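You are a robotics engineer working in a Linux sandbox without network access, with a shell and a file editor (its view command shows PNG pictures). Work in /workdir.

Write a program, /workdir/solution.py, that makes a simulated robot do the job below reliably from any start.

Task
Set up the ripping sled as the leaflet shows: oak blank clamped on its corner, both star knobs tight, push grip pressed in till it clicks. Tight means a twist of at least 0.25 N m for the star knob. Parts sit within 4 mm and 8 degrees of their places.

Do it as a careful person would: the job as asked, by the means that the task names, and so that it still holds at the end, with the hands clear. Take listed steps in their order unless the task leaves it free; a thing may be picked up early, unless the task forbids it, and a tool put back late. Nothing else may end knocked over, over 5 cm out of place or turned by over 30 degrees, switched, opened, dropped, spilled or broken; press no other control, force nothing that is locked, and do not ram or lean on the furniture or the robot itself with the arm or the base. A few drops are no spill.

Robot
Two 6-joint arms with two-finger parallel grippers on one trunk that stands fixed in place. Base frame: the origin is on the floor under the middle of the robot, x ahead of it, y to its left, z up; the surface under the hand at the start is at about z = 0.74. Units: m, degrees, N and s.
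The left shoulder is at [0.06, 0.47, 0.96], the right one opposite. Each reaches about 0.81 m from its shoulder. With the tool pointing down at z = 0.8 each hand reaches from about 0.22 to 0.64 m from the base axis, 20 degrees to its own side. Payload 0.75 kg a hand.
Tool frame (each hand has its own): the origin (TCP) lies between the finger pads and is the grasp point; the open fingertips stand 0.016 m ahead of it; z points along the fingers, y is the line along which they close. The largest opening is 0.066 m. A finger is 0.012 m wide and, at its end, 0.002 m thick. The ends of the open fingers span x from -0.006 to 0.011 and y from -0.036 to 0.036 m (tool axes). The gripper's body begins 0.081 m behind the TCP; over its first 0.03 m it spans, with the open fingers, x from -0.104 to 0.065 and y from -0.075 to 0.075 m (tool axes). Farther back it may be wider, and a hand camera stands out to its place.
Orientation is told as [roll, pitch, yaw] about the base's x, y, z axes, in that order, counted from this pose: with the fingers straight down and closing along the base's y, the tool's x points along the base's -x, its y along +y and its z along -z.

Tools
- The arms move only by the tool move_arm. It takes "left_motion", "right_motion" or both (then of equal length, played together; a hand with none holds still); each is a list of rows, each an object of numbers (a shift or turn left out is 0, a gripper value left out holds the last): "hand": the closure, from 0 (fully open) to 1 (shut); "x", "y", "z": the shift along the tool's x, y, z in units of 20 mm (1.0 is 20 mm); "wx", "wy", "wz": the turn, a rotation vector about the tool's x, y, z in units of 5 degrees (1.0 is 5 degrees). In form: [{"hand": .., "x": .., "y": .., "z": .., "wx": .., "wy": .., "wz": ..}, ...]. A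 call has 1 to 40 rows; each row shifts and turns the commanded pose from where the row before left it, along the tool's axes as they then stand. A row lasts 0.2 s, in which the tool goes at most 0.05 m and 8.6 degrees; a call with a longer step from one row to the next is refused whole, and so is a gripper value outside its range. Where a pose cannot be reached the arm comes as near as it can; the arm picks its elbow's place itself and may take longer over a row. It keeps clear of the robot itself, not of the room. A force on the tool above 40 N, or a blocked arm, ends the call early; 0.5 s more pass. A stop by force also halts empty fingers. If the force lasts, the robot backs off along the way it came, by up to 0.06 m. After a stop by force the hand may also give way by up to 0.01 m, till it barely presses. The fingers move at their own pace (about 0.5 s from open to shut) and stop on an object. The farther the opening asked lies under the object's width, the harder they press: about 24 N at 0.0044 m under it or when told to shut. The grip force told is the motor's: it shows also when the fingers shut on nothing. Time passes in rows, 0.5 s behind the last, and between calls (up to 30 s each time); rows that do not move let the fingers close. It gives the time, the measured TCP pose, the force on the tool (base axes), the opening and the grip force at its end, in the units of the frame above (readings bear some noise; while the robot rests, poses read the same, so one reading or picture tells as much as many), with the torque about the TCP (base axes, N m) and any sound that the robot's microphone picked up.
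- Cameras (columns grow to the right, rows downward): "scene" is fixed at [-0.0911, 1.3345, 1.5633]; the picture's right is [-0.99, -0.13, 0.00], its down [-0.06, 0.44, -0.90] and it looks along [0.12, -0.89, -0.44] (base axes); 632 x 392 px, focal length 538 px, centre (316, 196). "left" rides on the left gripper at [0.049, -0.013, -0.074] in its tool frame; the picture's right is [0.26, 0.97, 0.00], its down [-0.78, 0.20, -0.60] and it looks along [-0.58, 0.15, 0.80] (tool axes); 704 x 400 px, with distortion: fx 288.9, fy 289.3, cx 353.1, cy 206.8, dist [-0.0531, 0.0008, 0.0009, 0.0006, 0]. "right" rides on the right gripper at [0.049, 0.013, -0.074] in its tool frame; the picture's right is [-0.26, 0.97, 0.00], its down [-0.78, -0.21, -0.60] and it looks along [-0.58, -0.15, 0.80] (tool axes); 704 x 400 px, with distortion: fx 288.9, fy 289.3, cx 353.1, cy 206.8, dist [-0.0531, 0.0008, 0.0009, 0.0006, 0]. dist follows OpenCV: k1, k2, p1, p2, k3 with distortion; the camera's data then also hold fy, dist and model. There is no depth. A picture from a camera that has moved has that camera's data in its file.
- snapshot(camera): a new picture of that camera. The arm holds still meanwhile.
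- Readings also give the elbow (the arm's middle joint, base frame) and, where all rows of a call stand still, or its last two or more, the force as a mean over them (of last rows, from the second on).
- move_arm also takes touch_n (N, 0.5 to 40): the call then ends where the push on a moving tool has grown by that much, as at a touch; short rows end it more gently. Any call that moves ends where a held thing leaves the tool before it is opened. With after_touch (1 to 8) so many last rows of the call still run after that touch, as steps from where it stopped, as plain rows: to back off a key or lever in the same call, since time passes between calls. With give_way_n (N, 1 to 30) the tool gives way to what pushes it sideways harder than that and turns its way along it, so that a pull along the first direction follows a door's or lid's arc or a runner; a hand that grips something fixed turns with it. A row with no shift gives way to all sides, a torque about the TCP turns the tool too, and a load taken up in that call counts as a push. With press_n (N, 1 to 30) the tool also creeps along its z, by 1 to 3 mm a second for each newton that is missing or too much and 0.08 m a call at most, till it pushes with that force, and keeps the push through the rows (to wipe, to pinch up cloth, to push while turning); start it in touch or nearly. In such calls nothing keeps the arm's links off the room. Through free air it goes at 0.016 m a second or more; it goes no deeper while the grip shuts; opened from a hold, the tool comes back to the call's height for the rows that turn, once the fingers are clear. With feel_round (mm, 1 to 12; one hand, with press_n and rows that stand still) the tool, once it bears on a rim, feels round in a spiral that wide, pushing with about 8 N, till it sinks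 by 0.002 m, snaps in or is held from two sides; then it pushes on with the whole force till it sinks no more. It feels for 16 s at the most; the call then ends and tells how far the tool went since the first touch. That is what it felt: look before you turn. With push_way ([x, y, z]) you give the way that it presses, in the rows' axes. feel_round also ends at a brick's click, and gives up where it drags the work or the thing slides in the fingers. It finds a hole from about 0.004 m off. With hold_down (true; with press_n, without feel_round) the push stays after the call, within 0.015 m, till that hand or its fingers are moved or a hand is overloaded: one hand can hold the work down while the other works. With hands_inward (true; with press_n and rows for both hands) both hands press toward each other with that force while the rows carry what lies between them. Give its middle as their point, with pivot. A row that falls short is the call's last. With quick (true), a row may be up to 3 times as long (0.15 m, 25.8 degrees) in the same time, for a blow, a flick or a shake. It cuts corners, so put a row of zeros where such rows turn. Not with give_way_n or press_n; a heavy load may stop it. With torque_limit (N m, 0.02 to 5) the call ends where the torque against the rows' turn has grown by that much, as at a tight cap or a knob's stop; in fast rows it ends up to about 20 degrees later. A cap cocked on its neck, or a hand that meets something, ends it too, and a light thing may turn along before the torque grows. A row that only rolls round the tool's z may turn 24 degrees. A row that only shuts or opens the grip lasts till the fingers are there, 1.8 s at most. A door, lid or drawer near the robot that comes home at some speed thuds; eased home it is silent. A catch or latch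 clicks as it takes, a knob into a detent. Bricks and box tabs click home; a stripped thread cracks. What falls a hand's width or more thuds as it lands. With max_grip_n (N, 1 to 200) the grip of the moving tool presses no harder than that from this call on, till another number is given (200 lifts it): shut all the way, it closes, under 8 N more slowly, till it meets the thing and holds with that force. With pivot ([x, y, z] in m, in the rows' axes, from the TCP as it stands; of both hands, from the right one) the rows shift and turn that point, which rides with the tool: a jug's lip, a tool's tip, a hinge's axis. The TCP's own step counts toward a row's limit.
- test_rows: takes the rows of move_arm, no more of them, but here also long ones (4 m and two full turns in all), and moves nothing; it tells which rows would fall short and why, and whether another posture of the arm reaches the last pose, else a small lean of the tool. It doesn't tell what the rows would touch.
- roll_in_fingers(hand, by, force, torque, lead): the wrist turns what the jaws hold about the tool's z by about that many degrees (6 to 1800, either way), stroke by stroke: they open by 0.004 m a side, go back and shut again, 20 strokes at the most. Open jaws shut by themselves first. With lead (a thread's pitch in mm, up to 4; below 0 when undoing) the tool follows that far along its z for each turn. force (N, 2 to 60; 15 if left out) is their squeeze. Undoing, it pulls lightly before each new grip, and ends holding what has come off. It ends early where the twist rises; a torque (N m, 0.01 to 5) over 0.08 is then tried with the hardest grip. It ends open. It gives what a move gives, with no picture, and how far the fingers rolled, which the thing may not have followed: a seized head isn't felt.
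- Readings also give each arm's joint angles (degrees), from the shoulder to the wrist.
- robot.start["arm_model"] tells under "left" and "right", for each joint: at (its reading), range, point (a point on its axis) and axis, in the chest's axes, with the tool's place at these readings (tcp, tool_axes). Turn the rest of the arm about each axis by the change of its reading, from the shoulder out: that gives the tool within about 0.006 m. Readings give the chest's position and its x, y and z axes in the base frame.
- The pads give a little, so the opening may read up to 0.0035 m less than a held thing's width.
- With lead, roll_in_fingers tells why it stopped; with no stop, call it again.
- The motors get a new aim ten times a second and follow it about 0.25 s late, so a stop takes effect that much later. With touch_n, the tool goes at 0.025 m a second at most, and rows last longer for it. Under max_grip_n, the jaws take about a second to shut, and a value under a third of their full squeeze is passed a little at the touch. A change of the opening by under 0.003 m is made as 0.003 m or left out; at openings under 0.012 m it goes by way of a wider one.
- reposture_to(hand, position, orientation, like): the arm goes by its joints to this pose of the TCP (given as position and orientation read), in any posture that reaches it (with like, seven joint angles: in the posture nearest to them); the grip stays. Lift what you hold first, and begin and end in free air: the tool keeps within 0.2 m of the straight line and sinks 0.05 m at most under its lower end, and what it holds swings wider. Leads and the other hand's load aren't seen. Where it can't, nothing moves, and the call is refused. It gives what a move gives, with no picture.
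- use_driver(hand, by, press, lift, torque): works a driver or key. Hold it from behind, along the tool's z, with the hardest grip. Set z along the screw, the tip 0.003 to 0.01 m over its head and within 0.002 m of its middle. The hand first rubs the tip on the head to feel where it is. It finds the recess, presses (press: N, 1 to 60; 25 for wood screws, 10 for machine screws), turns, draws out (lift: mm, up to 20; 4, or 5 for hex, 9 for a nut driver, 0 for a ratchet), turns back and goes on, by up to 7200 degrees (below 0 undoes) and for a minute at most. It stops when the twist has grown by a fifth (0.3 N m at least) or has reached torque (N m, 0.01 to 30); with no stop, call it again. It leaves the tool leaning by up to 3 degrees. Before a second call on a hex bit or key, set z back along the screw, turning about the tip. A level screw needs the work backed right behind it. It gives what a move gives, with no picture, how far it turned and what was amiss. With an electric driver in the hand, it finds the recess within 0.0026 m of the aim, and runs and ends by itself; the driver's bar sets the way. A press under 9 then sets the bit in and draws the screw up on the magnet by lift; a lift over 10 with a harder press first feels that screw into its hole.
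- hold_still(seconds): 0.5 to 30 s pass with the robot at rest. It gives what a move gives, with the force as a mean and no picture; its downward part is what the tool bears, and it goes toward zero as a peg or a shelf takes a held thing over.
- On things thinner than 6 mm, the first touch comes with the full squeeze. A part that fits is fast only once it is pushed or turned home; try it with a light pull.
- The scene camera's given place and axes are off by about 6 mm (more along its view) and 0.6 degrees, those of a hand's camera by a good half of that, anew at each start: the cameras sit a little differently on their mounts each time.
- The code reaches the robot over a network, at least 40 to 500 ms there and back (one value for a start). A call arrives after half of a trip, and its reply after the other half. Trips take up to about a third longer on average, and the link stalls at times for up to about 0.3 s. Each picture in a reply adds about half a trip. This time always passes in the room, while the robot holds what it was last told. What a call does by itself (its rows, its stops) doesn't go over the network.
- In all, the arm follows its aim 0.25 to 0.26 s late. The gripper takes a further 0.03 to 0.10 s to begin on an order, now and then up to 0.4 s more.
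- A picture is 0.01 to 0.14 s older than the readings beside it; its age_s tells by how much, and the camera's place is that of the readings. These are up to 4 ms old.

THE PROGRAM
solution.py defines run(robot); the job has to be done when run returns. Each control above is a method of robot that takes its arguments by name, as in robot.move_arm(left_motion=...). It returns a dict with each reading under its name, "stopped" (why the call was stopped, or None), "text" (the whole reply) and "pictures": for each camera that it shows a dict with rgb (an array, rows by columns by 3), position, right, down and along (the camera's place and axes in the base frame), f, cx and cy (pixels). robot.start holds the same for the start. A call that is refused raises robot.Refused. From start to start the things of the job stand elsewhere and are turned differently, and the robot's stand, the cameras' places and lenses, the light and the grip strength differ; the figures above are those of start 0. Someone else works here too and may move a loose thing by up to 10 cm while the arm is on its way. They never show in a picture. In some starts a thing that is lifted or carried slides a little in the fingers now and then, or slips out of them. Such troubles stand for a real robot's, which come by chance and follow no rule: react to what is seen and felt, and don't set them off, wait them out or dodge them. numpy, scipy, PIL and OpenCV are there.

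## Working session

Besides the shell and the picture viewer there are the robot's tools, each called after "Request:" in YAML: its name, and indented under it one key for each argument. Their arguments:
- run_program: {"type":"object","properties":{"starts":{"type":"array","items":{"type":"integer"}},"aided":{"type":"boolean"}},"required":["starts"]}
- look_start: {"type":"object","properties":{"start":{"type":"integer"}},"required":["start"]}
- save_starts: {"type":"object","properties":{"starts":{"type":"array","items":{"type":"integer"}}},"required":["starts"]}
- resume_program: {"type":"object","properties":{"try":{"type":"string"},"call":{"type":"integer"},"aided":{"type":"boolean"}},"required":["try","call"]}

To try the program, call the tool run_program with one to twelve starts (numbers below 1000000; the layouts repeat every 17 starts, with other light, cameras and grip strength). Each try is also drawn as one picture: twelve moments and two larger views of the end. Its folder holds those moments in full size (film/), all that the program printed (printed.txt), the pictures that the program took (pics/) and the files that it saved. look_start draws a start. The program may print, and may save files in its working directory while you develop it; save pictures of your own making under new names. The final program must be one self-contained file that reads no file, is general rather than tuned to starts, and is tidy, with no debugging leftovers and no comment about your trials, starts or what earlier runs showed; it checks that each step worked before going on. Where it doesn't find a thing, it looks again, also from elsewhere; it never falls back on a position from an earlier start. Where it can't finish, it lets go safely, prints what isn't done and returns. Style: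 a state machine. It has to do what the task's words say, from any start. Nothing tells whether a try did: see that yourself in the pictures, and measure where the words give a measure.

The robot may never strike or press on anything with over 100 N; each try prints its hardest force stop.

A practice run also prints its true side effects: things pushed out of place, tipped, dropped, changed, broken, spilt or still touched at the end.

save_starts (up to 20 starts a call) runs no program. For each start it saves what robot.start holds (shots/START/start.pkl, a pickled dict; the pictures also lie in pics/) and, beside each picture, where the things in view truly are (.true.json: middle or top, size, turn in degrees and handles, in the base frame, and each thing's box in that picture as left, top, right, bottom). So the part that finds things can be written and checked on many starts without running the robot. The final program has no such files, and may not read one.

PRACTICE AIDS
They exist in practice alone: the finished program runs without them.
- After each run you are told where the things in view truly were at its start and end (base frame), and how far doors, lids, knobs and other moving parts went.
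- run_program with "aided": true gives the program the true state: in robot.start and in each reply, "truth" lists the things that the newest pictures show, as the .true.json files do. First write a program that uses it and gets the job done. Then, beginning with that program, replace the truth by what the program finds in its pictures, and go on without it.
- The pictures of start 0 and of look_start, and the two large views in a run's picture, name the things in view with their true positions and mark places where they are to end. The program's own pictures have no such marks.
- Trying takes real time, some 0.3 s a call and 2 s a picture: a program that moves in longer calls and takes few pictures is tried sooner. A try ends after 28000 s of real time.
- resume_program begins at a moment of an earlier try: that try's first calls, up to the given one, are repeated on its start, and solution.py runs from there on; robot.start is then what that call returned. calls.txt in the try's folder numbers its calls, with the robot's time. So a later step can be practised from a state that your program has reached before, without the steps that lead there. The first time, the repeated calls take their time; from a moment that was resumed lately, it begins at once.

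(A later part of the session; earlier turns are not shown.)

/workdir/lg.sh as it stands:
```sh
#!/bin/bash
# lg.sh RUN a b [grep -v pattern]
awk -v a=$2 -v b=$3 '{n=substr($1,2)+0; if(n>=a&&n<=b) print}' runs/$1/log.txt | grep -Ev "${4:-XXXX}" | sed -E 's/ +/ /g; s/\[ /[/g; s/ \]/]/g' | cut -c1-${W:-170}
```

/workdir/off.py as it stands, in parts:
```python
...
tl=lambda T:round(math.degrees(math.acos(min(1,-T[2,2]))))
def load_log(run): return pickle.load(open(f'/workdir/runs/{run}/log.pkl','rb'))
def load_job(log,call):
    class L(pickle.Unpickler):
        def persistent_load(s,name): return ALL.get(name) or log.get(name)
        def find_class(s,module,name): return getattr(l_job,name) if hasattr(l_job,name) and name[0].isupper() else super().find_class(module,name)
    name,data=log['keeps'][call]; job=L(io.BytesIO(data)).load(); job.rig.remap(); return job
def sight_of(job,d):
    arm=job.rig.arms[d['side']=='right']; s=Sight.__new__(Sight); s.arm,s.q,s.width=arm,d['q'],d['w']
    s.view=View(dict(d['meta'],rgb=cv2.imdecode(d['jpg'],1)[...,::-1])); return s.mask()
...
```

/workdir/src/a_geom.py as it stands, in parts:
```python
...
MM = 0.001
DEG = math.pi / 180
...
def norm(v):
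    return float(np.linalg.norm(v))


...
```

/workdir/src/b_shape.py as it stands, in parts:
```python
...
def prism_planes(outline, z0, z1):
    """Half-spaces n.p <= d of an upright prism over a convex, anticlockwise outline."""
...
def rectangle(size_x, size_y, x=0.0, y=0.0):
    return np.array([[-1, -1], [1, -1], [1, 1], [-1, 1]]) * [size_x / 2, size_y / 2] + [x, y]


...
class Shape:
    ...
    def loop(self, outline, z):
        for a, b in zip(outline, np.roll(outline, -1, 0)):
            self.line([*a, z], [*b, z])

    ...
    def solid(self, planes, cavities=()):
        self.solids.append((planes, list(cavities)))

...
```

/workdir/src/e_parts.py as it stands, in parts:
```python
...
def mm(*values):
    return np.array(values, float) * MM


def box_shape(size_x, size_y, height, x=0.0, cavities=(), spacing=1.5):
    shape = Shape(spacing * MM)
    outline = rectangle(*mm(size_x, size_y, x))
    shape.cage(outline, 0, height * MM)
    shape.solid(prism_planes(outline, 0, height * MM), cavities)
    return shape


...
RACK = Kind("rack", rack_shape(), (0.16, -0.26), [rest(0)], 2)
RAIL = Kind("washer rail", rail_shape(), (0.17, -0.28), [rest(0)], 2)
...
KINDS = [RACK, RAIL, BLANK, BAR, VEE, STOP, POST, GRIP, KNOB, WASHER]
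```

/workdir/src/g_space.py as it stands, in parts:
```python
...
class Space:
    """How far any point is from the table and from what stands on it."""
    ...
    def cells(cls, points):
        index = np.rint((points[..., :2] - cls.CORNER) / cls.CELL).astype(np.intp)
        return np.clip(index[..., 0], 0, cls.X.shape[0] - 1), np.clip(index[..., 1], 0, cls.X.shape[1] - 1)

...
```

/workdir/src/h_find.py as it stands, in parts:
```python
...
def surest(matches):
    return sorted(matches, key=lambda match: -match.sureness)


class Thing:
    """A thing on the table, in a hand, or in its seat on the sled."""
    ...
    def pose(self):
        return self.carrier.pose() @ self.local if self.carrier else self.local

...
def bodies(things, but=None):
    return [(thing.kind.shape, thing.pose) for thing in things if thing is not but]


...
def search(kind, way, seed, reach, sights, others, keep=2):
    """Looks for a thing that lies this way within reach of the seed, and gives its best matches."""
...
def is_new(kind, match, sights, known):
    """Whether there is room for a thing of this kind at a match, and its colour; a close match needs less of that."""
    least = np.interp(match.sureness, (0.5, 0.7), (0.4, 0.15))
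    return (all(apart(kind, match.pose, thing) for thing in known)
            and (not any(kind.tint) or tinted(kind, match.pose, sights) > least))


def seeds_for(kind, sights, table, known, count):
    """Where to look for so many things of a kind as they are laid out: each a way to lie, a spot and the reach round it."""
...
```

View /workdir/v/a.png

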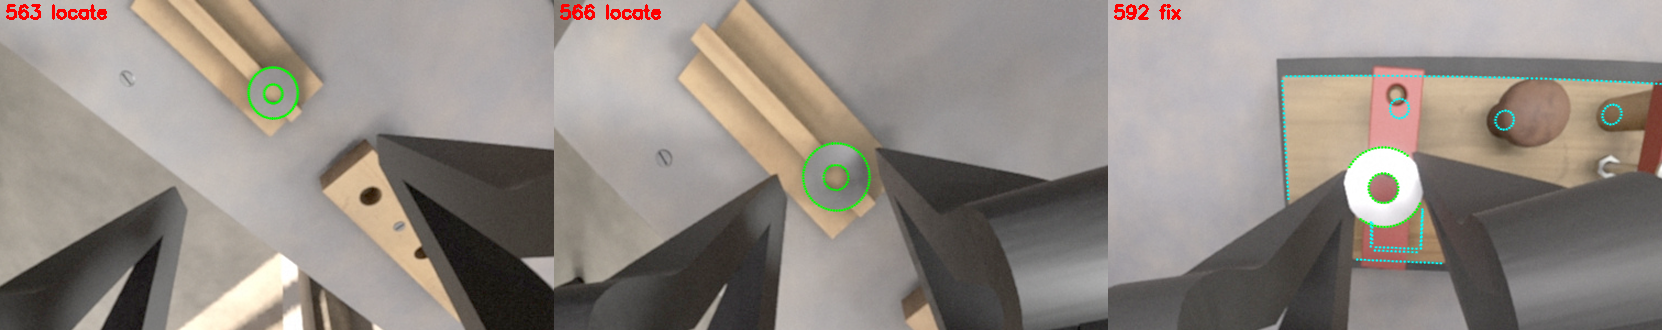

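```bash
cd /workdir && cat > t55.py <<'EOF'
from off import *
run=sys.argv[1]; a,b=map(int,sys.argv[2:4]); log=load_log(run)
for c in log['calls']:
    if a<=c['n']<=b:
        r=c['reply']; s=c['side']
        print(c['n'],c['tag'],s,'pos',(c['pose'][:3,3]/MM).round(),'tilt',tl(c['pose']),'q',(c['q']/DEG).round(),'slack',((c['aim']-c['q']+c['sag'])/DEG).round(1),'F',np.round(r[s+'_wrist_force'],0),(r.get('stopped') or '')[:60],r.get('heard') or '')
EOF
./py t55.py 037_start158 60 71; ./py t55.py 037_start153 750 762; W=150 ./lg.sh 037_start153 745 762; cat src/d_hand.py | head -30; sed -n 1,60p src/b_shape.py
```

```text
61 sync right pos [ 562. -119.  968.] tilt 20 q [35. 42. 45.  1. 71. 30.] slack [-0.1 -0.1 -0.4 -0.2  0.   0.2] F [-0. -0. -0.]  
62 move right pos [ 152. -530.  941.] tilt 11 q [-36. -60. 154.   3.  72.  64.] slack [ 0.1  0.9  0.5  0.  -0.3  0.7] F [2. 0. 1.]  
64 move right pos [ 162. -532.  939.] tilt 10 q [-33. -55. 153.   2.  70.  -8.] slack [-0.1  1.6 -0.7  0.  -0.3 -0.3] F [-0.  2. -2.]  
66 move right pos [ 168. -524.  939.] tilt 10 q [-26. -55. 153.   1.  70. -75.] slack [ 0.2  1.4 -0.5  0.1 -0.3 -0.4] F [-2. -1.  0.]  
68 sync right pos [ 168. -525.  943.] tilt 12 q [-26. -56. 153.   0.  70. -75.] slack [-0.   1.1  0.2  0.2 -0.1  0.1] F [ 0. -2.  1.]  
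69 move right pos [ 130. -526.  942.] tilt 12 q [-44. -66. 155.   3.  78.  38.] slack [-3.  -0.7  0.8  0.2  1.5 23.1] F [0. 1. 0.]  
70 sync left pos [ 319.  445. 1056.] tilt 2 q [  5. -20. 110.   1.  90.  21.] slack [-0.   0.3  0.1 -0.  -0.1 -0. ] F [2. 0. 1.]  
71 sync right pos [ 129. -526.  942.] tilt 13 q [-45. -67. 155.   4.  78.  37.] slack [ 1.   0.8 -0.1 -0.4 -0.1  1. ] F [2. 0. 0.]  
750 step right pos [442.  47. 853.] tilt 21 q [  57.   67.   18.  -13.   83. -131.] slack [-0.1  0.1  0.3 -0.1 -0.6  0.4] F [-3. -4.  1.]  
751 step right pos [442.  48. 845.] tilt 21 q [  57.   68.   18.  -13.   83. -131.] slack [-0.1 -0.6  1.5 -0.1 -0.9 -0.1] F [-3. -4.  0.]  
752 step right pos [442.  46. 844.] tilt 21 q [  57.   68.   18.  -13.   83. -131.] slack [ 0.  -0.6 -0.8 -0.4  0.3 -0.1] F [ 0.  2. -2.]  
753 step right pos [443.  48. 858.] tilt 21 q [  57.   69.   15.  -13.   85. -132.] slack [ 0.1 -1.1  2.  -0.5 -1.5  0.4] F [-1. -2.  0.]  
754 step right pos [442.  46. 844.] tilt 21 q [  57.   71.   13.  -13.   86. -131.] slack [ 0.1 -0.1  2.6 -0.1 -1.3  0.2] F [-1. -2.  4.]  
755 follow right pos [442.  47. 844.] tilt 21 q [  57.   70.   16.  -13.   84. -131.] slack [ 0.1  0.1 -0.2 -0.2 -0.2  0.3] F [-1. -2.  0.]  
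756 bear right pos [442.  47. 843.] tilt 21 q [  57.   69.   17.  -13.   84. -131.] slack [ 0.1  1.7 -0.1  0.4  0.6 -0.1] F [-2. -2.  8.]  
758 sync right pos [441.  46. 846.] tilt 20 q [  57.   69.   16.  -13.   84. -131.] slack [ 0.  -0.   0.5 -0.  -0.7 -0.2] F [-1. -3.  1.]  
759 follow right pos [439.  43. 846.] tilt 20 q [  57.   67.   19.  -13.   84. -131.] slack [ 0.1  4.4 -9.2 -0.2  4.5 -1.1] F [1. 2. 3.]  
760 sync left pos [ 323.  450. 1055.] tilt 1 q [  4. -19. 110.   1.  86.  19.] slack [ 0.   0.2  0.1  0.1 -0.2 -0. ] F [ 2. -0.  1.]  
761 sync right pos [440.  43. 846.] tilt 20 q [  57.   67.   20.  -13.   83. -131.] slack [ 0.   0.4 -0.7  0.1  0.5  0.1] F [2. 3. 4.]  
762 follow right pos [436.  39. 871.] tilt 19 q [  57.   66.   16.  -12.   88. -133.] slack [-0.   1.9 -6.6 -0.2  2.8 -1. ] F [ 2.  3. -2.]  
[753] settled [0.1 0.9 -9.5 -0.7 0.3 0.3] 8
[754] entered [0.3 -1.4 -1.2]
[756] lower [-0.5 -0.5 8.3] [-0. -0.2 -0.4] [0.1 1.7 -0.1 0.4 0.6 -0.1]
[757] behold washer 0.96 71 [0.1 -0. -0.7 -0.2 -1.1 -0.1] [0.96, 0.96, 0.86, 0.82]
[757] sled 0.88 133 [-0. -0.2 0.2 0. 0. 0.1]
[757] NOT IN [-0.5 0.9 9.2] [-0.4 -1.3 -0.6]
[759] TROUBLE the right arm is kept from its way 
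[759] RECOVER t 1064
[761] PUT_ASIDE t 1066
[762] CARRY t 1068
from c_view import *


# ---------------------------------------------------------------- the gripper

OPEN = 0.0661
TIP = 0.016
TIP_X = 0.0036
PAD = np.array([TIP_X, 0, TIP - 4 * MM])
# A finger's corners in millimetres: x, distance out from its pad, z.
FINGER_EDGES = [((-1.3, -0.3, 16.0), (8.4, -0.3, 16.0)), ((-1.3, -0.3, 16.0), (-22.9, 6.0, -43.3)),
                ((8.4, 2.3, 16.0), (17.3, 21.4, -28.3)), ((2.4, 1.8, -1.7), (-12.8, 6.0, -43.3)),
                ((2.4, 1.8, -1.7), (9.5, 5.5, -38.3))]
FINGER_BLADE = [(-1.3, -0.3, 16), (8.4, -0.3, 16), (8.4, 2.3, 16), (-1.3, 2.3, 16), (19, 5, -34), (18.5, 24, -34),
                (-30, 8, -62), (-20, 30, -62), (16, 8, -62), (16, 34, -62)]
FINGER_ROOT = [(x, y, z) for y in (6, 28) for x, z in ((19, -34), (27, -42), (28, -51), (22, -58), (14, -70), (-10, -70))]


def on_fingers(corners, width):
    """The corners on both fingers at this opening, in the tool's frame."""
    points = np.array(corners, float) * MM + [0, width / 2, 0]
    return points, points * [1, -1, 1]


def finger_shape(width):
    shape = Shape(1.5 * MM)
    for edge in FINGER_EDGES:
        for a, b in on_fingers(edge, width):
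            shape.line(a, b)
    return shape
from a_geom import *


# ---------------------------------------------------------------- shapes

def prism_planes(outline, z0, z1):
    """Half-spaces n.p <= d of an upright prism over a convex, anticlockwise outline."""
    a = np.asarray(outline, float)
    along = unit(np.roll(a, -1, 0) - a)
    n = np.c_[along[:, 1], -along[:, 0]]
    sides = np.c_[n, np.zeros(len(a)), (n * a).sum(1)]
    return np.vstack([sides, [0, 0, 1, z1], [0, 0, -1, -z0]])


def moved_planes(planes, pose):
    normals = planes[:, :3] @ pose[:3, :3].T
    return np.c_[normals, planes[:, 3] + normals @ pose[:3, 3]]


def rectangle(size_x, size_y, x=0.0, y=0.0):
    return np.array([[-1, -1], [1, -1], [1, 1], [-1, 1]]) * [size_x / 2, size_y / 2] + [x, y]


def polygon(radius, x=0.0, y=0.0, sides=12, turn=0.0):
    a = np.arange(sides) * 2 * math.pi / sides + turn
    return np.c_[x + radius * np.cos(a), y + radius * np.sin(a)]


def entry_exit(planes, starts, end):
    """The span of each segment from starts to end that lies within a convex solid."""
    room = planes[:, 3] - starts @ planes[:, :3].T
    rate = room - (planes[:, 3] - planes[:, :3] @ end)
    rate[np.abs(rate) < 1e-12] = 1e-12
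    t = room / rate
    return (np.maximum(np.where(rate < 0, t, -1).max(1), 0), np.minimum(np.where(rate > 0, t, 2).min(1), 1))


class Shape:
    """A rigid thing as its creases, its turned surfaces and its convex solids with their cavities."""

    def __init__(self, spacing=1.5 * MM):
        self.spacing = spacing
        self.points = np.zeros((0, 3))
        self.tangents = np.zeros((0, 3))
        self.turned = np.zeros((0, 6))
        self.solids = []

    def add(self, points, tangents):
        self.points = np.vstack([self.points, points])
        self.tangents = np.vstack([self.tangents, np.broadcast_to(tangents, points.shape)])

    def line(self, a, b):
        a, b = np.array(a, float), np.array(b, float)
        count = max(1, round(norm(b - a) / self.spacing) - 1)
        self.add(a + np.outer(np.arange(1, count + 1) / (count + 1), b - a), unit(b - a))

    def loop(self, outline, z):
        for a, b in zip(outline, np.roll(outline, -1, 0)):
            self.line([*a, z], [*b, z])
```

```bash
cd /workdir && W=160 ./lg.sh 037_start155 105 160 "lower|settled" | head -50; echo; W=160 ./lg.sh 037_start157 100 150 "lower|settled" | head -50; echo;  W=160 ./lg.sh 037_start156 105 140 "lower|settled" | head -40
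```

```text
[106] behold vee block 0.66 204 [0.5 -0. 0.4 -0.2 -0.1 0.5] [0.66, 0.66, 0.44, 0.62]
[106] sled 0.78 416 [0.2 0.1 0.1 -0. 0.1 -0.1]
[106] INSERT t 189
[108] behold vee block 0.58 205 [-0.9 -0.1 0.5 0.5 -2. 0.] [0.58, 0.58, 0.41, 0.6]
[108] sled 0.69 311 [0.2 0.3 0.4 0. 0. -0.]
[110] behold vee block 0.65 204 [-0.1 -0. 0. -0.4 0. -0.2] [0.65, 0.65, 0.43, 0.67]
[110] sled 0.73 298 [-0.2 -0.2 0.2 -0. 0. -0.]
[120] entered [-0.9 -0.1 -2.5]
[125] behold vee block 0.69 199 [1. 0.1 -0.9 0.2 9.7 -0.3] [0.69, 0.69, 0.55, 0.67]
[125] sled 0.72 267 [0.1 0.1 -0.1 -0.1 0. 0.]
[125] IN [0.3 0.4 3.2] [0.2 10. 0.3]
[128] CHECK t 213
[131] sled 0.72 446 [-0.3 -0.3 0.1 -0. 0. 0.]
[131] SEATED? vee block 0.33 222 [-0.4 0.5 -0. 0.1 0.5 0.4] free 0.70 [-1.7 0.6 3. 0.3 9.4 0.3]
[131] TROUBLE the vee block isn't in its seat 
[131] RECOVER t 216
[133] CHOOSE t 218
[133] PLAN vee block [409.9 -55.8 770.4] right tilt 3 > 6 pad [0. 0. 15.] cost 1.32 to [409.2 -56.3 752.7]
[133] FETCH t 218
[136] askew 0.00 0.69 [1.1 -0.5 2. -0.6 -2.4 -0.3]
[136] locate vee block 0.69 0.63 187 [1.1 -0.5 2. -0.6 -2.4 -0.3]
[139] askew 0.38 0.61 [-1.6 -0.6 -2.8 -1.6 6.7 -0.1]
[139] locate vee block 0.61 0.57 405 [-1.6 -0.6 -2.8 -1.6 6.7 -0.1]
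[142] grip 35.40 of 36.00 tool moved [-1.5 -0.1 -0.4 -0.1 -0.2 -0.1]
[143] CARRY t 235
[143] tight travel -6.39
[145] behold vee block 0.64 206 [-3.1 -0.2 1.1 1.6 -3.3 -0.3] [0.64, 0.64, 0.64, 0.29]
[145] sled 0.74 413 [0.3 -0.2 0.2 0. 0. 0.]
[145] INSERT t 242
[147] behold vee block 0.57 205 [0.1 -0. 0. 0.4 0.1 -0.] [0.57, 0.57, 0.5, 0.44]
[147] sled 0.72 278 [0.1 -0. 0.1 -0. 0. 0.]
[157] entered [-0.1 0.8 -0.3]
[160] behold vee block 0.57 174 [0.1 0.1 -0.2 -0.2 0.2 0.2] [0.57, 0.57, 0.34, 0.29]
[160] sled 0.73 250 [-0.2 -0.1 0.1 0. -0. -0.]
[160] IN [-0.3 -0.5 -0.3] [-0.2 -0.8 -0.]

[100] behold vee block 0.85 156 [0.1 0. -0.1 0.3 -0.7 0.3] [0.85, 0.85, 0.82, 0.85]
[100] sled 0.84 176 [1. -0.3 0.2 -0.1 0. -0.2]
[100] INSERT t 193
[102] behold vee block 0.86 156 [-0. -0. -0. -0.3 0.1 -0.] [0.86, 0.86, 0.85, 0.85]
[102] sled 0.79 104 [-0.3 0.5 -0.3 0. 0.1 0.]
[111] entered [1.8 -1.1 0.2]
[117] behold vee block 0.81 153 [0.3 -0.1 0.4 0.5 10.2 -0.] [0.81, 0.81, 0.81, 0.8]
[117] sled 0.80 93 [0. 0.1 -0.1 -0. 0.1 0.2]
[117] IN [0.5 -0.3 3.8] [0.4 -11.2 0.3]
[120] CHECK t 216
[123] sled 0.87 196 [0. 0.2 -0.3 0. -0. 0.]
[123] SEATED? vee block 0.46 241 [-1.4 -1.2 0.2 0.3 -0.5 -3.1] free 0.83 [2.7 -0. 3.6 0.9 -10.5 0.4]
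[123] TROUBLE the vee block isn't in its seat 
[123] RECOVER t 219
[125] CHOOSE t 220
[125] PLAN vee block [461. -46.1 769.6] right tilt 5 > 6 pad [0. 0. 15.] cost 0.86 to [461. -45.8 751.3]
[125] FETCH t 220
[129] askew 0.00 0.85 [-0.8 -0.8 0.4 -0.9 0.4 0.]
[129] locate vee block 0.85 0.77 248 [-0.8 -0.8 0.4 -0.9 0.4 0.]
[132] askew 0.00 0.77 [0.3 0.2 1. -0. 0.1 -0.1]
[132] locate vee block 0.77 0.71 496 [0.3 0.2 1. -0. 0.1 -0.1]
[135] grip 35.20 of 36.00 tool moved [0.8 -1.1 1.1 0.1 0.3 -0.]
[136] CARRY t 244
[136] tight travel -6.53
[138] behold vee block 0.81 196 [0.5 0.2 0.4 -1. 0.2 -0.3] [0.81, 0.81, 0.51, 0.53]
[138] sled 0.82 215 [-0.5 0.1 0.2 -0. 0.1 -0.1]
[138] INSERT t 251
[140] behold vee block 0.77 196 [0.1 0.1 -0.1 0. -0.1 0.1] [0.77, 0.77, 0.49, 0.53]
[140] sled 0.79 205 [-0.5 -0.3 0.3 0. 0.1 0.]
[150] entered [0.1 -0.3 -5.2]

[106] behold vee block 0.73 195 [0.3 0.4 -0. -0. -0.2 -0.1] [0.73, 0.73, 0.73, 0.47]
[106] SET_DOWN t 222
[110] set down [1.1 -0.2 -0.7 -0. -0.1 0.3]
[113] CHOOSE t 235
[113] PLAN vee block [399.8 23.9 753.4] right tilt 6 > 6 pad [0. 0. 15.] cost 0.71 to [508.6 -143.9 751.5]
[113] FETCH t 235
[117] locate vee block 0.85 0.77 248 [0.3 0.3 -0. -0. -0. 0.5]
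[120] askew 0.46 0.46 [0. -0. -0.1 -0.1 -0. 0.]
[120] locate vee block 0.46 0.37 496 [-0. 0. -0. -0. -0. 0.]
[120] TROUBLE the vee block isn't where it was 
[120] RECOVER t 250
[123] WRITE_OFF t 255
[123] CHOOSE t 255
[123] SEEK t 255
[131] suspect 0.45279717 [333.8 41.2 757.2] lying 0
[138] recheck end stop 0.80 366
[138] examined 0.7102785 0.69 [334. 40.4 752.6] lying 0 up [-0. -0. 1.]
[138] locate vee block 0.71 0.67 802 [0. 0. -0.7 -0. 0.1 -0.]
[138] CHOOSE t 293
[138] PLAN vee block [334. 40.4 752.7] right tilt 6 > 6 pad [0. 0. 15.] cost 0.71 to [508.6 -143.9 751.5]
[138] FETCH t 293
```

```bash
cd /workdir && sed -n 60,139p src/b_shape.py && sed -n 1,30p src/e_parts.py && grep -h -E "(found|next) washer rail" runs/0[23]*/log.txt | awk '{print $2,$5,$6}' | sort | awk '{printf "%s:%s/%s ", $1,$2,$3}'
```

```text
    def circle(self, radius, z, x=0.0, y=0.0):
        count = max(20, round(2 * math.pi * radius / self.spacing))
        ring = polygon(1, sides=count)
        self.add(np.c_[ring * radius + [x, y], np.full(count, z)], np.c_[-ring[:, 1], ring[:, 0], np.zeros(count)])

    def cage(self, outline, z0, z1):
        self.loop(outline, z0)
        self.loop(outline, z1)
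        for corner in outline:
            self.line([*corner, z0], [*corner, z1])

    def solid(self, planes, cavities=()):
        self.solids.append((planes, list(cavities)))

    def lathe(self, profile, x=0.0, y=0.0):
        """A turned surface; the profile lists (radius, height) going upward."""
        profile = np.asarray(profile, float)
        for a, b in zip(profile, profile[1:]):
            count = max(1, round(norm(b - a) / self.spacing))
            at = a + np.outer((np.arange(count) + 0.5) / count, b - a)
            along = unit(b - a)
            self.turned = np.vstack([self.turned, np.c_[at, np.tile([along[1], -along[0], x, y], (count, 1))]])

    def rod(self, radius, z0, z1, x=0.0, y=0.0, cavities=()):
        self.circle(radius, z0, x, y)
        self.circle(radius, z1, x, y)
        self.lathe([(radius, z0), (radius, z1)], x, y)
        self.solid(prism_planes(polygon(radius, x, y), z0, z1), cavities)

    def join(self, other, pose, every):
        """Takes in another shape with one in so many of its points; a turned one has to stand upright."""
        self.add(apply(pose, other.points[::every]), other.tangents[::every] @ pose[:3, :3].T)
        self.turned = np.vstack([self.turned, other.turned[::every] + [0, pose[2, 3], 0, 0, *pose[:2, 3]]])
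        for planes, cavities in other.solids:
            self.solid(moved_planes(planes, pose), [moved_planes(cavity, pose) for cavity in cavities])

    def cloud(self, sides=8):
        """Points on all creases and turned surfaces."""
        r, z, _, _, x, y = self.turned[::2].T
        return np.vstack([self.points] + [np.c_[x + r * c, y + r * s, z] for c, s in polygon(1, sides=sides)])

    def depth(self, points):
        """How deep each of the points lies within the shape; below zero outside it."""
        def within(planes):
            return (planes[:, 3] - points @ planes[:, :3].T).min(1)

        return np.max([np.min([within(planes)] + [-within(cavity) for cavity in cavities], 0)
                       for planes, cavities in self.solids], 0)

    def hides(self, points, eye):
        """Which of the points the shape hides from the eye."""
        hidden = np.zeros(len(points), bool)
        least = 0.7 * MM / np.linalg.norm(points - eye, axis=1)
        for planes, cavities in self.solids:
            t0, t1 = entry_exit(planes, points, eye)
            hit = np.flatnonzero((t1 - t0 > least) & ~hidden)
            for cavity in cavities:
                if len(hit):
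                    c0, c1 = entry_exit(cavity, points[hit], eye)
                    open_span = np.maximum(np.minimum(c1, t1[hit]) - np.maximum(c0, t0[hit]), 0)
                    hit = hit[t1[hit] - t0[hit] - open_span > least[hit]]
            hidden[hit] = True
        return hidden

    def outlines(self, eye):
        """The points and tangents of all creases and contours that face the eye."""
        r, z, nr, nz, x, y = self.turned.T
        reach = np.hypot(eye[0] - x, eye[1] - y)
        cosine = (nr * r - nz * (eye[2] - z)) / (nr * reach + 1e-12)
        ok = np.abs(cosine) < 0.98
        r, z, nr, nz, x, y = np.tile(self.turned[ok], (2, 1)).T
        half = np.arccos(cosine[ok])
        angle = np.arctan2(eye[1] - y, eye[0] - x) + np.r_[half, -half]
        c, s = np.cos(angle), np.sin(angle)
        contour = np.c_[x + r * c, y + r * s, z]
        points = np.vstack([self.points, contour])
        tangents = np.vstack([self.tangents, unit(np.cross(np.c_[nr * c, nr * s, nz], contour - eye))])
        seen = ~self.hides(points, eye)
        return points[seen], tangents[seen]
from d_hand import *


# ---------------------------------------------------------------- the kit, in millimetres

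def mm(*values):
    return np.array(values, float) * MM


def box_shape(size_x, size_y, height, x=0.0, cavities=(), spacing=1.5):
    shape = Shape(spacing * MM)
    outline = rectangle(*mm(size_x, size_y, x))
    shape.cage(outline, 0, height * MM)
    shape.solid(prism_planes(outline, 0, height * MM), cavities)
    return shape


def sled_shape():
    """The origin is the middle of the plate's top; the holes for posts and grip are on its +x side."""
    shape, cavities = Shape(3 * MM), []
    plate = rectangle(*mm(129, 300))
    shape.loop(plate, 0)
    shape.circle(*mm(6.05, 0, 38, 0))
    for side in (-1, 1):
        for size_x, size_y, y, depth in ((49.3, 37.3, 70, 8), (31.2, 17.2, 129, 14)):
            pocket = rectangle(*mm(size_x, size_y, -32, side * y))
            shape.loop(pocket, 0)
            shape.loop(pocket, -depth * MM)
            cavities.append(prism_planes(pocket, -depth * MM, 0.01))
        stud = mm(10, side * 70)
found:0.56/[ found:0.57/0.56 found:0.57/[ found:0.57/[ found:0.58/0.55 found:0.58/[ found:0.59/0.56 found:0.59/0.56 found:0.59/[ found:0.60/0.58 found:0.60/0.58 found:0.60/0.58 found:0.60/0.58 found:0.60/[ found:0.60/[ found:0.61/0.57 found:0.61/0.59 found:0.61/[ found:0.61/[ found:0.61/[ found:0.61/[ found:0.62/0.58 found:0.62/0.58 found:0.62/[ found:0.62/[ found:0.63/0.60 found:0.63/0.61 found:0.63/0.61 found:0.63/0.61 found:0.63/[ found:0.63/[ found:0.63/[ found:0.64/0.61 found:0.64/[ found:0.65/0.62 found:0.65/0.63 found:0.65/0.64 found:0.66/0.63 found:0.66/0.64 found:0.66/[ found:0.69/0.65 found:0.69/[ next:0.37/0.35 next:0.37/0.35 next:0.37/0.36 next:0.37/0.36 next:0.38/0.37 next:0.38/0.37 next:0.38/0.37 next:0.38/0.37 next:0.39/0.37 next:0.39/0.38 next:0.40/0.37 next:0.40/0.38 next:0.40/0.39 next:0.41/0.38 next:0.41/0.39 next:0.41/0.39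 next:0.42/0.40 next:0.42/0.41 next:0.43/0.41 next:0.43/0.41 next:0.43/0.42 next:0.44/0.38 next:0.44/0.42 
```

```bash
cd /workdir && for k in "rack" "blank" "clamp bar" "vee block" "end stop" "heel post" "push grip" "star knob" "washer 0"; do echo "$k: found min: $(grep -h -E "found $k" runs/0[23]*/log.txt | sed -E 's/.*[a-z] (0\.[0-9]+) (0\.[0-9]+).*/\2/' | sort | head -6 | tr '\n' ' ') next max: $(grep -h -E "next $k" runs/0[23]*/log.txt | sed -E 's/.*[a-z] (0\.[0-9]+) (0\.[0-9]+).*/\2/' | sort -r | head -5 | tr '\n' ' ')"; done; grep -c "" runs/0[23]*/log.txt | wc -l; sed -n 60,128p src/c_view.py; sed -n 160,176p src/c_view.py
```

```text
rack: found min: 0.59 0.66 0.67 0.70 0.72 0.72  next max: 0.58 0.57 0.57 0.56 0.56 
blank: found min: 0.63 0.65 0.67 0.68 0.71 0.72  next max: 0.28 
clamp bar: found min: 0.63 0.64 0.66 0.67 0.67 0.67  next max: 
vee block: found min: 0.59 0.61 0.62 0.63 0.66 0.69  next max: 0.41 0.37 0.35 0.35 0.34 
end stop: found min: 0.62 0.64 0.66 0.67 0.68 0.69  next max: 0.43 0.43 0.42 0.42 0.42 
heel post: found min: 0.45 0.54 0.59 0.59 0.60 0.60  next max: 0.37 0.35 0.35 0.34 0.33 
push grip: found min: 0.47 0.54 0.58 0.60 0.60 0.61  next max: 0.47 0.45 0.44 0.41 0.40 
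star knob: found min: 0.50 0.52 0.57 0.60 0.64 0.64  next max: 0.37 0.37 0.35 0.35 0.35 
washer 0: found min: 0.56 0.57 0.60 0.64 0.64 0.66  next max: 0.41 0.34 
53

    def colour(self):
        """Log red and log blue against green, less the grey table's, and log brightness less that around."""
        if self.colours is None:
            logs = np.log(cv2.GaussianBlur(self.image(), (0, 0), 1.0) + 8)
            tint, level = logs[..., ::2] - logs[..., 1:2], logs.mean(2)
            grey = tint[(self.free > 0) & (level > 4.2) & (np.abs(tint[..., 0]) < 0.16)
                        & (tint[..., 1] - tint[..., 0] > -0.2)]
            white = np.median(grey, axis=0) if len(grey) > 2000 else 0.02
            around = cv2.medianBlur(np.uint8(np.where(self.free > 0, level, 4.8) * 40), 91) / 40
            self.colours = np.dstack([tint - white, level - around]).astype(np.float16)
        return self.colours.astype(np.float32)


def scan(view, shape, pose, motions, blur, most=160):
    """Scores the shape at pose @ motion for many small motions at once."""
    points, tangents = shape.outlines(inv(pose)[:3, 3])
    every = max(1, len(points) // most)
    points, tangents = points[::every], tangents[::every]
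    poses = pose @ np.asarray(motions)
    turn = poses[:, :3, :3].transpose(0, 2, 1)
    seen = points @ turn + poses[:, None, :3, 3]
    at = view.pixels(seen)
    along = view.pixels(seen + 1e-4 * tangents @ turn) - at
    bins = np.rint(np.arctan2(along[..., 0], -along[..., 1]) * view.BINS / math.pi).astype(int) % view.BINS
    row, col, shown = view.cell(at)
    shown &= seen[..., 2] > 0.02
    return (view.field(blur)[bins, row // 2, col // 2] * shown).sum(1) / (255 * (shown.sum(1) + 0.1 * len(points) + 1e-9))


def peaks(scores, motions, count, apart):
    """The best motions that differ from each other by more than so many metres."""
    marks = np.asarray(motions)[:, :3] @ np.array([[0.03, 0, 0, 1], [0, 0.03, 0, 1]]).T
    scores, best = np.array(scores), []
    while len(best) < count and scores.max() > 0:
        k = int(scores.argmax())
        best.append(motions[k])
        scores[np.abs(marks - marks[k]).max((1, 2)) < apart] = 0
    return best


def probe(view, shape, pose, reach, others):
    """Looks across the shape's outlines for edges: their offsets, their clearness, and how a motion shifts them."""
    points, tangents = shape.outlines(inv(pose)[:3, 3])
    seen = apply(pose, points)
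    at = view.pixels(seen)
    ok = view.shows(at) & (seen[:, 2] > 0.02)
    for other, other_pose in others:
        back = inv(other_pose)
        ok[ok] = ~other.hides(apply(back, seen[ok]), back[:3, 3])
    if not ok.any():
        return np.zeros((0, 6)), np.zeros((0, 1)), np.zeros((0, 1))
    points, tangents, seen, at = points[ok], tangents[ok], seen[ok], at[ok]
    along = unit(view.pixels(seen + 1e-4 * tangents @ pose[:3, :3].T) - at)
    across = np.c_[along[:, 1], -along[:, 0]]
    rate = np.stack([((view.pixels(seen + 1e-5 * pose[:3, k]) - at) * across).sum(1) / 1e-5 for k in range(3)], 1)
    step = 0.5 if reach < 5 else 1.0
    offsets = np.arange(-reach - 1.0, reach + 1.01, step)
    line = at[:, None] + offsets[None, :, None] * across[:, None]
    profile = sum(cv2.remap(view.image(), (line + side * along[:, None]).astype(np.float32), None, cv2.INTER_CUBIC,
                            borderMode=cv2.BORDER_REPLICATE) for side in (-1, 0, 1)) / 3
    slope = np.linalg.norm(profile[:, 2:] - profile[:, :-2], axis=2) / (2 * step * math.sqrt(3))
    slope *= view.shows(line[:, 1:-1])
    before, here, after = slope[:, :-2], slope[:, 1:-1], slope[:, 2:]
    peak = (here > before) & (here >= after) & (before > 0) & (after > 0)
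    found = offsets[2:-2] + peak * step * 0.5 * (before - after) / np.minimum(before - 2 * here + after, -1e-6)
    power = (peak * here / (0.03 * profile[:, 2:-2].mean(2) + 2)) ** 2
    return np.c_[rate, np.cross(points, rate)], found, power / (1 + power)

            probes.append(probe(view, shape, back @ pose, max(3, round(2.5 * width)),
                                [(other, back @ where) for other, where in others]))
        probes = [p for p in probes if len(p[0])]
        if not probes:
            return Match(prior, np.zeros((6, 6)), 0.0, 0)
        rate, found, clear = (np.vstack(part) for part in zip(*probes))
        step, pull = np.zeros(6), stiffness @ gap(pose, prior)
        for _ in range(5):
            weights = clear * np.exp(-0.5 * ((found - (rate @ step)[:, None]) / width) ** 2)
            total = weights.sum(1)
            trust = total / (total + 0.3) / (3 * width ** 2)
            info = rate.T @ (rate * trust[:, None])
            step = np.linalg.solve(info + stiffness, rate.T @ (trust * (weights * found).sum(1) / (total + 1e-9)) + pull)
        pose = pose @ nudge(step)
    fits, across = weights.max(1), unit(rate[:, :3])
    shares = np.linalg.solve(across.T @ across + 3 * np.eye(3), across.T @ (across * fits[:, None]) + 3 * fits.mean() * np.eye(3))
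    return Match(pose, info, float(fits.mean()), len(rate), float(np.linalg.eigvals(shares).real.min()))
```

```bash
cd /workdir && cat > t56.py <<'EOF'
from off import *
import h_find, copy
def rail2():
    shape = box_shape(90, 40, 4, spacing=2)
    ridge = rectangle(*mm(90, 8))
    shape.loop(ridge, 12 * MM)
    x=np.abs(shape.points[:,0]); keep=~((shape.points[:,2]>10*MM)&(x>12*MM)&(x<40*MM)); shape.points,shape.tangents=shape.points[keep],shape.tangents[keep]
    shape.solid(prism_planes(ridge, 0, 12 * MM))
    return shape
def rail3():
    shape=rail2(); keep=shape.points[:,2]>1*MM; shape.points,shape.tangents=shape.points[keep],shape.tangents[keep]; return shape
R2=copy.copy(RAIL); R2.shape=rail2(); R3=copy.copy(RAIL); R3.shape=rail3()
for run in sys.argv[1:]:
    log=load_log(run); keeps=sorted(log['keeps']); job=load_job(log,keeps[1]); rig=job.rig
    sights=[sight_of(job,d) for d in log['pics'] if d['n']<=min(keeps[1],62)][:28]
    known=[rig.sled]+[t for t in rig.things if t.kind is RACK]
    seeds=seeds_for(RAIL,sights,rig.table,known,1); txt=run
    for K,n in ((RAIL,6),(R2,6),(R3,6),(RAIL,3),(R2,3)):
        old=h_find.nearest; h_find.nearest=lambda s,k,p,c:old(s,k,p,min(c,n))
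        ms=surest([m for w,s,r in seeds for m in search(K,w,s,r,sights,bodies(known))]); h_find.nearest=old
        nx=next((m for m in ms if norm(m.pose[:3,3]-ms[0].pose[:3,3])>0.05),None)
        txt+=f" | {ms[0].sureness:.2f} {(ms[0].pose[:2,3]/MM).round().astype(int)} nx {nx.sureness if nx else 0:.2f}"
    print(txt,flush=True); del log,sights
EOF
./py t56.py 037_start158 037_start153 037_start154 037_start155 037_start156 037_start157 029_start142 029_start143 029_start145 029_start146 029_start147 029_start151
```

```text
037_start158 | 0.43 [ 345 -364] nx 0.35 | 0.45 [ 345 -364] nx 0.37 | 0.46 [ 345 -364] nx 0.43 | 0.55 [ 345 -364] nx 0.33 | 0.57 [ 345 -364] nx 0.35
037_start153 | 0.58 [ 299 -309] nx 0.35 | 0.61 [ 299 -309] nx 0.37 | 0.63 [ 299 -309] nx 0.47 | 0.57 [ 299 -309] nx 0.32 | 0.61 [ 299 -309] nx 0.34
037_start154 | 0.61 [ 358 -257] nx 0.42 | 0.65 [ 358 -257] nx 0.44 | 0.64 [ 358 -257] nx 0.50 | 0.62 [ 358 -257] nx 0.39 | 0.64 [ 358 -257] nx 0.43
037_start155 | 0.58 [ 301 -411] nx 0.36 | 0.60 [ 301 -411] nx 0.38 | 0.61 [ 301 -411] nx 0.51 | 0.54 [ 301 -411] nx 0.38 | 0.58 [ 301 -411] nx 0.39
037_start156 | 0.59 [ 399 -359] nx 0.37 | 0.59 [ 399 -359] nx 0.38 | 0.57 [ 399 -359] nx 0.45 | 0.64 [ 399 -359] nx 0.38 | 0.67 [ 399 -359] nx 0.38
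037_start157 | 0.63 [ 350 -261] nx 0.40 | 0.66 [ 350 -261] nx 0.44 | 0.66 [ 350 -261] nx 0.45 | 0.64 [ 350 -261] nx 0.37 | 0.66 [ 350 -261] nx 0.40
029_start142 | 0.61 [ 349 -165] nx 0.43 | 0.65 [ 349 -165] nx 0.44 | 0.66 [ 349 -165] nx 0.52 | 0.61 [ 349 -165] nx 0.39 | 0.64 [ 349 -165] nx 0.42
029_start143 | 0.59 [ 351 -310] nx 0.36 | 0.62 [ 351 -310] nx 0.38 | 0.62 [ 351 -310] nx 0.41 | 0.57 [ 351 -310] nx 0.35 | 0.63 [ 351 -310] nx 0.40
029_start145 | 0.63 [ 348 -360] nx 0.37 | 0.68 [ 348 -360] nx 0.40 | 0.66 [ 348 -360] nx 0.48 | 0.69 [ 348 -360] nx 0.36 | 0.73 [ 348 -360] nx 0.38
029_start146 | 0.54 [ 355 -257] nx 0.38 | 0.57 [ 355 -257] nx 0.41 | 0.57 [ 355 -257] nx 0.49 | 0.60 [ 355 -257] nx 0.36 | 0.63 [ 355 -257] nx 0.41
029_start147 | 0.57 [ 344 -413] nx 0.37 | 0.60 [ 344 -413] nx 0.38 | 0.60 [ 345 -413] nx 0.52 | 0.59 [ 344 -413] nx 0.34 | 0.62 [ 344 -413] nx 0.37
029_start151 | 0.56 [ 346 -312] nx 0.37 | 0.59 [ 346 -312] nx 0.40 | 0.61 [ 346 -312] nx 0.47 | 0.56 [ 344 -312] nx 0.37 | 0.58 [ 344 -312] nx 0.41
```

```bash
cd /workdir && cat > t57.py <<'EOF'
from off import *
import h_find, copy
for run in sys.argv[1:]:
    log=load_log(run); keeps=sorted(log['keeps']); job=load_job(log,keeps[1]); rig=job.rig
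    sights=[sight_of(job,d) for d in log['pics'] if d['n']<=min(keeps[1],62)][:28]
    for n in (6,4,3):
        old=h_find.nearest; h_find.nearest=lambda s,k,p,c:old(s,k,p,min(c,n))
        known=[rig.sled]; txt=f"{run[4:]} n{n}"
        for kind in KINDS:
            seeds=seeds_for(kind,sights,rig.table,known,kind.count); found=[]; vals=[]
            for m in surest([m for w,s,r in seeds for m in search(kind,w,s,r,sights,bodies(known))]):
                if len(vals)<=kind.count and is_new(kind,m,sights,known+found):
                    vals.append(m.sureness)
                    if len(found)<kind.count: found.append(Thing(kind,m.pose))
            known+=found; vals+=[0]*3
            bad=any(all(norm(f.middle-t.middle)>6*MM for t in rig.things if t.kind is kind) for f in found)
            txt+=f" {kind.name[-4:]} {vals[kind.count-1]*100:.0f}/{vals[kind.count]*100:2.0f}{'!' if bad else ' '}"
        h_find.nearest=old
        print(txt,flush=True)
    del log,sights
EOF
(./py t57.py 037_start158 037_start153 037_start154 037_start155 037_start156 037_start157 > v/o1.txt &  ./py t57.py 029_start142 029_start143 029_start145 029_start146 029_start147 029_start151 > v/o2.txt; wait); cat v/o1.txt v/o2.txt
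```

```text
start158 n6 rack 59/48  rail 43/35! lank 62/ 0   bar 66/ 0  lock 60/27  stop 64/35  post 44/27  grip 54/31  knob 50/31  sher 59/33!
start158 n4 rack 57/48  rail 48/32! lank 64/ 0   bar 64/ 0  lock 64/26  stop 59/35  post 44/33  grip 48/32  knob 47/34  sher 56/32!
start158 n3 rack 58/44  rail 55/33! lank 65/ 0   bar 66/ 0  lock 64/27  stop 64/36  post 43/30  grip 46/35  knob 55/35  sher 66/38!
start153 n6 rack 75/55  rail 58/35  lank 72/ 0   bar 70/ 0  lock 69/28  stop 68/36  post 59/25  grip 60/41  knob 66/31  sher 74/ 0 
start153 n4 rack 78/53  rail 60/32  lank 69/ 0   bar 74/ 0  lock 69/31  stop 70/32  post 58/31  grip 61/40  knob 67/28  sher 72/ 0 
start153 n3 rack 81/55  rail 57/32  lank 70/ 0   bar 69/ 0  lock 69/31  stop 67/31  post 61/26  grip 65/37  knob 67/30  sher 71/ 0 
start154 n6 rack 72/38  rail 61/42  lank 79/ 0   bar 78/ 0  lock 68/36  stop 70/43  post 72/34  grip 74/40  knob 72/38  sher 78/ 0 
start154 n4 rack 75/39  rail 63/42  lank 79/ 0   bar 74/ 0  lock 63/35  stop 70/42  post 77/33  grip 79/39  knob 66/36  sher 78/ 0 
start154 n3 rack 72/39  rail 62/39  lank 80/ 0   bar 73/ 0  lock 59/32  stop 70/41  post 76/33  grip 78/41  knob 75/36  sher 76/ 0 
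start155 n6 rack 66/54  rail 58/36  lank 72/ 0   bar 69/ 0  lock 70/31  stop 76/39  post 64/26  grip 74/38  knob 63/32  sher 65/ 0 
start155 n4 rack 66/54  rail 57/38  lank 72/ 0   bar 69/ 0  lock 70/31  stop 79/36  post 61/28  grip 75/38  knob 62/32  sher 73/ 0 
start155 n3 rack 67/56  rail 54/38  lank 73/ 0   bar 67/ 0  lock 68/32  stop 78/36  post 60/25  grip 75/39  knob 60/33  sher 69/ 0 
start156 n6 rack 74/31  rail 59/37  lank 74/ 0   bar 70/ 0  lock 69/36  stop 75/38  post 66/32  grip 75/34  knob 74/34  sher 69/ 0 
start156 n4 rack 71/31  rail 63/38  lank 74/ 0   bar 73/ 0  lock 71/36  stop 81/39  post 71/29  grip 69/34  knob 77/29  sher 76/ 0 
start156 n3 rack 74/31  rail 64/38  lank 74/ 0   bar 70/ 0  lock 72/36  stop 82/40  post 69/32  grip 72/31  knob 80/31  sher 81/49 
start157 n6 rack 74/57  rail 63/40  lank 75/ 0   bar 80/ 0  lock 75/33  stop 78/42  post 76/30  grip 78/40  knob 74/34  sher 76/ 0 
start157 n4 rack 80/36  rail 66/38  lank 77/ 0   bar 80/ 0  lock 71/34  stop 78/41  post 73/31  grip 77/39  knob 71/33  sher 82/ 0 
start157 n3 rack 80/37  rail 64/37  lank 75/ 0   bar 76/ 0  lock 70/32  stop 81/39  post 72/34  grip 74/41  knob 70/33  sher 80/ 0 
start142 n6 rack 74/58  rail 61/43  lank 75/ 0   bar 63/ 0  lock 71/42  stop 69/39  post 67/31  grip 48/45  knob 59/37  sher 77/ 0 
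start142 n4 rack 71/57  rail 63/41  lank 78/ 0   bar 83/ 0  lock 68/41  stop 68/37  post 60/32  grip 64/47  knob 64/37  sher 72/34 
start142 n3 rack 70/59  rail 61/39  lank 78/ 0   bar 82/ 0  lock 70/40  stop 65/40  post 66/37  grip 65/47  knob 68/36  sher 69/36 
start143 n6 rack 73/37  rail 59/36  lank 74/ 0   bar 72/ 0  lock 70/28  stop 68/35  post 68/25  grip 68/34  knob 70/33  sher 78/ 0 
start143 n4 rack 76/37  rail 58/36  lank 78/ 0   bar 69/ 0  lock 65/25  stop 68/34  post 67/24  grip 70/33  knob 69/32  sher 79/ 0 
start143 n3 rack 72/34  rail 57/35  lank 77/ 0   bar 70/ 0  lock 68/29  stop 68/35  post 66/22  grip 72/37  knob 69/32  sher 76/ 0 
start145 n6 rack 75/55  rail 63/37  lank 74/ 0   bar 72/ 0  lock 73/36  stop 70/40  post 64/34  grip 68/44  knob 69/31  sher 66/38 
start145 n4 rack 79/54  rail 66/37  lank 75/ 0   bar 68/ 0  lock 73/37  stop 66/40  post 70/33  grip 61/44  knob 67/31  sher 71/38 
start145 n3 rack 77/53  rail 69/36  lank 76/ 0   bar 79/ 0  lock 75/35  stop 62/38  post 73/31  grip 74/40  knob 77/32  sher 81/ 0 
start146 n6 rack 71/57  rail 54/38  lank 65/ 0   bar 73/ 0  lock 70/31  stop 70/40  post 60/31  grip 61/39  knob 67/34  sher 64/ 0 
start146 n4 rack 71/36  rail 60/38  lank 69/ 0   bar 72/ 0  lock 75/32  stop 72/41  post 57/30  grip 66/37  knob 68/33  sher 62/ 0 
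start146 n3 rack 75/35  rail 60/36  lank 67/ 0   bar 81/ 0  lock 73/32  stop 71/36  post 55/27  grip 66/40  knob 67/33  sher 61/ 0 
start147 n6 rack 73/33  rail 57/37  lank 71/ 0   bar 75/ 0  lock 71/33  stop 71/37  post 66/29  grip 67/40  knob 68/34  sher 67/ 0 
start147 n4 rack 73/33  rail 60/36  lank 70/ 0   bar 74/ 0  lock 70/33  stop 73/37  post 64/28  grip 67/40  knob 65/33  sher 74/ 0 
start147 n3 rack 73/33  rail 59/34  lank 70/ 0   bar 73/ 0  lock 73/33  stop 73/37  post 63/24  grip 70/40  knob 63/32  sher 78/ 0 
start151 n6 rack 72/38  rail 56/37  lank 69/ 0   bar 64/ 0  lock 62/30  stop 67/37  post 58/28  grip 67/31  knob 66/31  sher 65/ 0 
start151 n4 rack 65/38  rail 55/34  lank 66/ 0   bar 70/ 0  lock 60/31  stop 72/37  post 59/30  grip 67/40  knob 68/31  sher 70/ 0 
start151 n3 rack 74/38  rail 56/37  lank 66/ 0   bar 70/ 0  lock 56/32  stop 74/37  post 53/28  grip 70/38  knob 71/31  sher 65/ 0 
```

```bash
cd /workdir && cat > t58.py <<'EOF'
from off import *
log=load_log('037_start158'); cl=log['clutter']; bare=log['bare']
im=np.dstack([np.uint8(np.clip(cl/0.04,0,1)*255),np.uint8(bare*90),np.uint8((cl>0)*120)])
im=cv2.resize(im[60:380,100:600],None,fx=2.4,fy=2.4,interpolation=cv2.INTER_NEAREST)[::-1,::-1]; cv2.imwrite('v/a.png',im)
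for p in ([547,328],[611,328],[605,463],[541,399]):
    r,c=Space.cells(np.array(p+[0])*MM); print(p,(cl[r-5:r+6,c-5:c+6]/MM).max(),cl[r,c]/MM)
EOF
./py t58.py; cat t31.sh; sed -n 1,40p t31.py 2>/dev/null
```

```text
[547, 328] 41.0 26.0
[611, 328] 41.0 0.0
[605, 463] 41.0 0.0
[541, 399] 33.5 18.5
#!/bin/bash
./py t31.py 0 "${1:-1}" > v/r0.txt & ./py t31.py 1 "${1:-1}" > v/r1.txt; wait
sort -n v/r0.txt v/r1.txt | tr -s ' ' > v/r.txt; grep -v NEG v/r.txt; grep NEG v/r.txt | awk '$6>0.36'
"""run pick_out on all cases (half k), save poses: t31.py 0|1"""
from off import *
rng=np.random.default_rng(0); res={}
for k,c in enumerate(cases()):
    off_=rng.uniform(-12,12,2)*MM
    if k%2!=int(sys.argv[1]) or (len(sys.argv)>2 and not eval(sys.argv[2])): continue
    job,S=open_case(c); rig=job.rig; kind=ALL[c['name']]
    spot=np.r_[(np.array(c['truth'][0]) if c['truth'] else c['mid'])[:2]+off_,rig.table]; t0=time.process_time()
    m=pick_out(kind,spot,28*MM,S,rig.ground(),rig.things); LOG['text'].clear(); mid=apply(m.pose,kind.middle)
    tilt=round(math.degrees(math.acos(np.clip(m.pose[2,2],-1,1))))
    print(k,c['run'][9:],c['n'],c['name'].split()[-1],'sure %.2f'%m.sureness,m.count,'tilt',tilt,'tint %.2f'%(tinted(kind,m.pose,S) if m.count else 0),*(('true',c['truth'][1],'off',np.rint((mid-c['truth'][0])/MM).astype(int)) if c['truth'] else ('NEG',np.rint(mid/MM).astype(int))),'cpu %.0f'%(time.process_time()-t0),flush=True)
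    res[k]=m.pose
pickle.dump(res,open('v/res%s.pkl'%sys.argv[1],'wb'))
```

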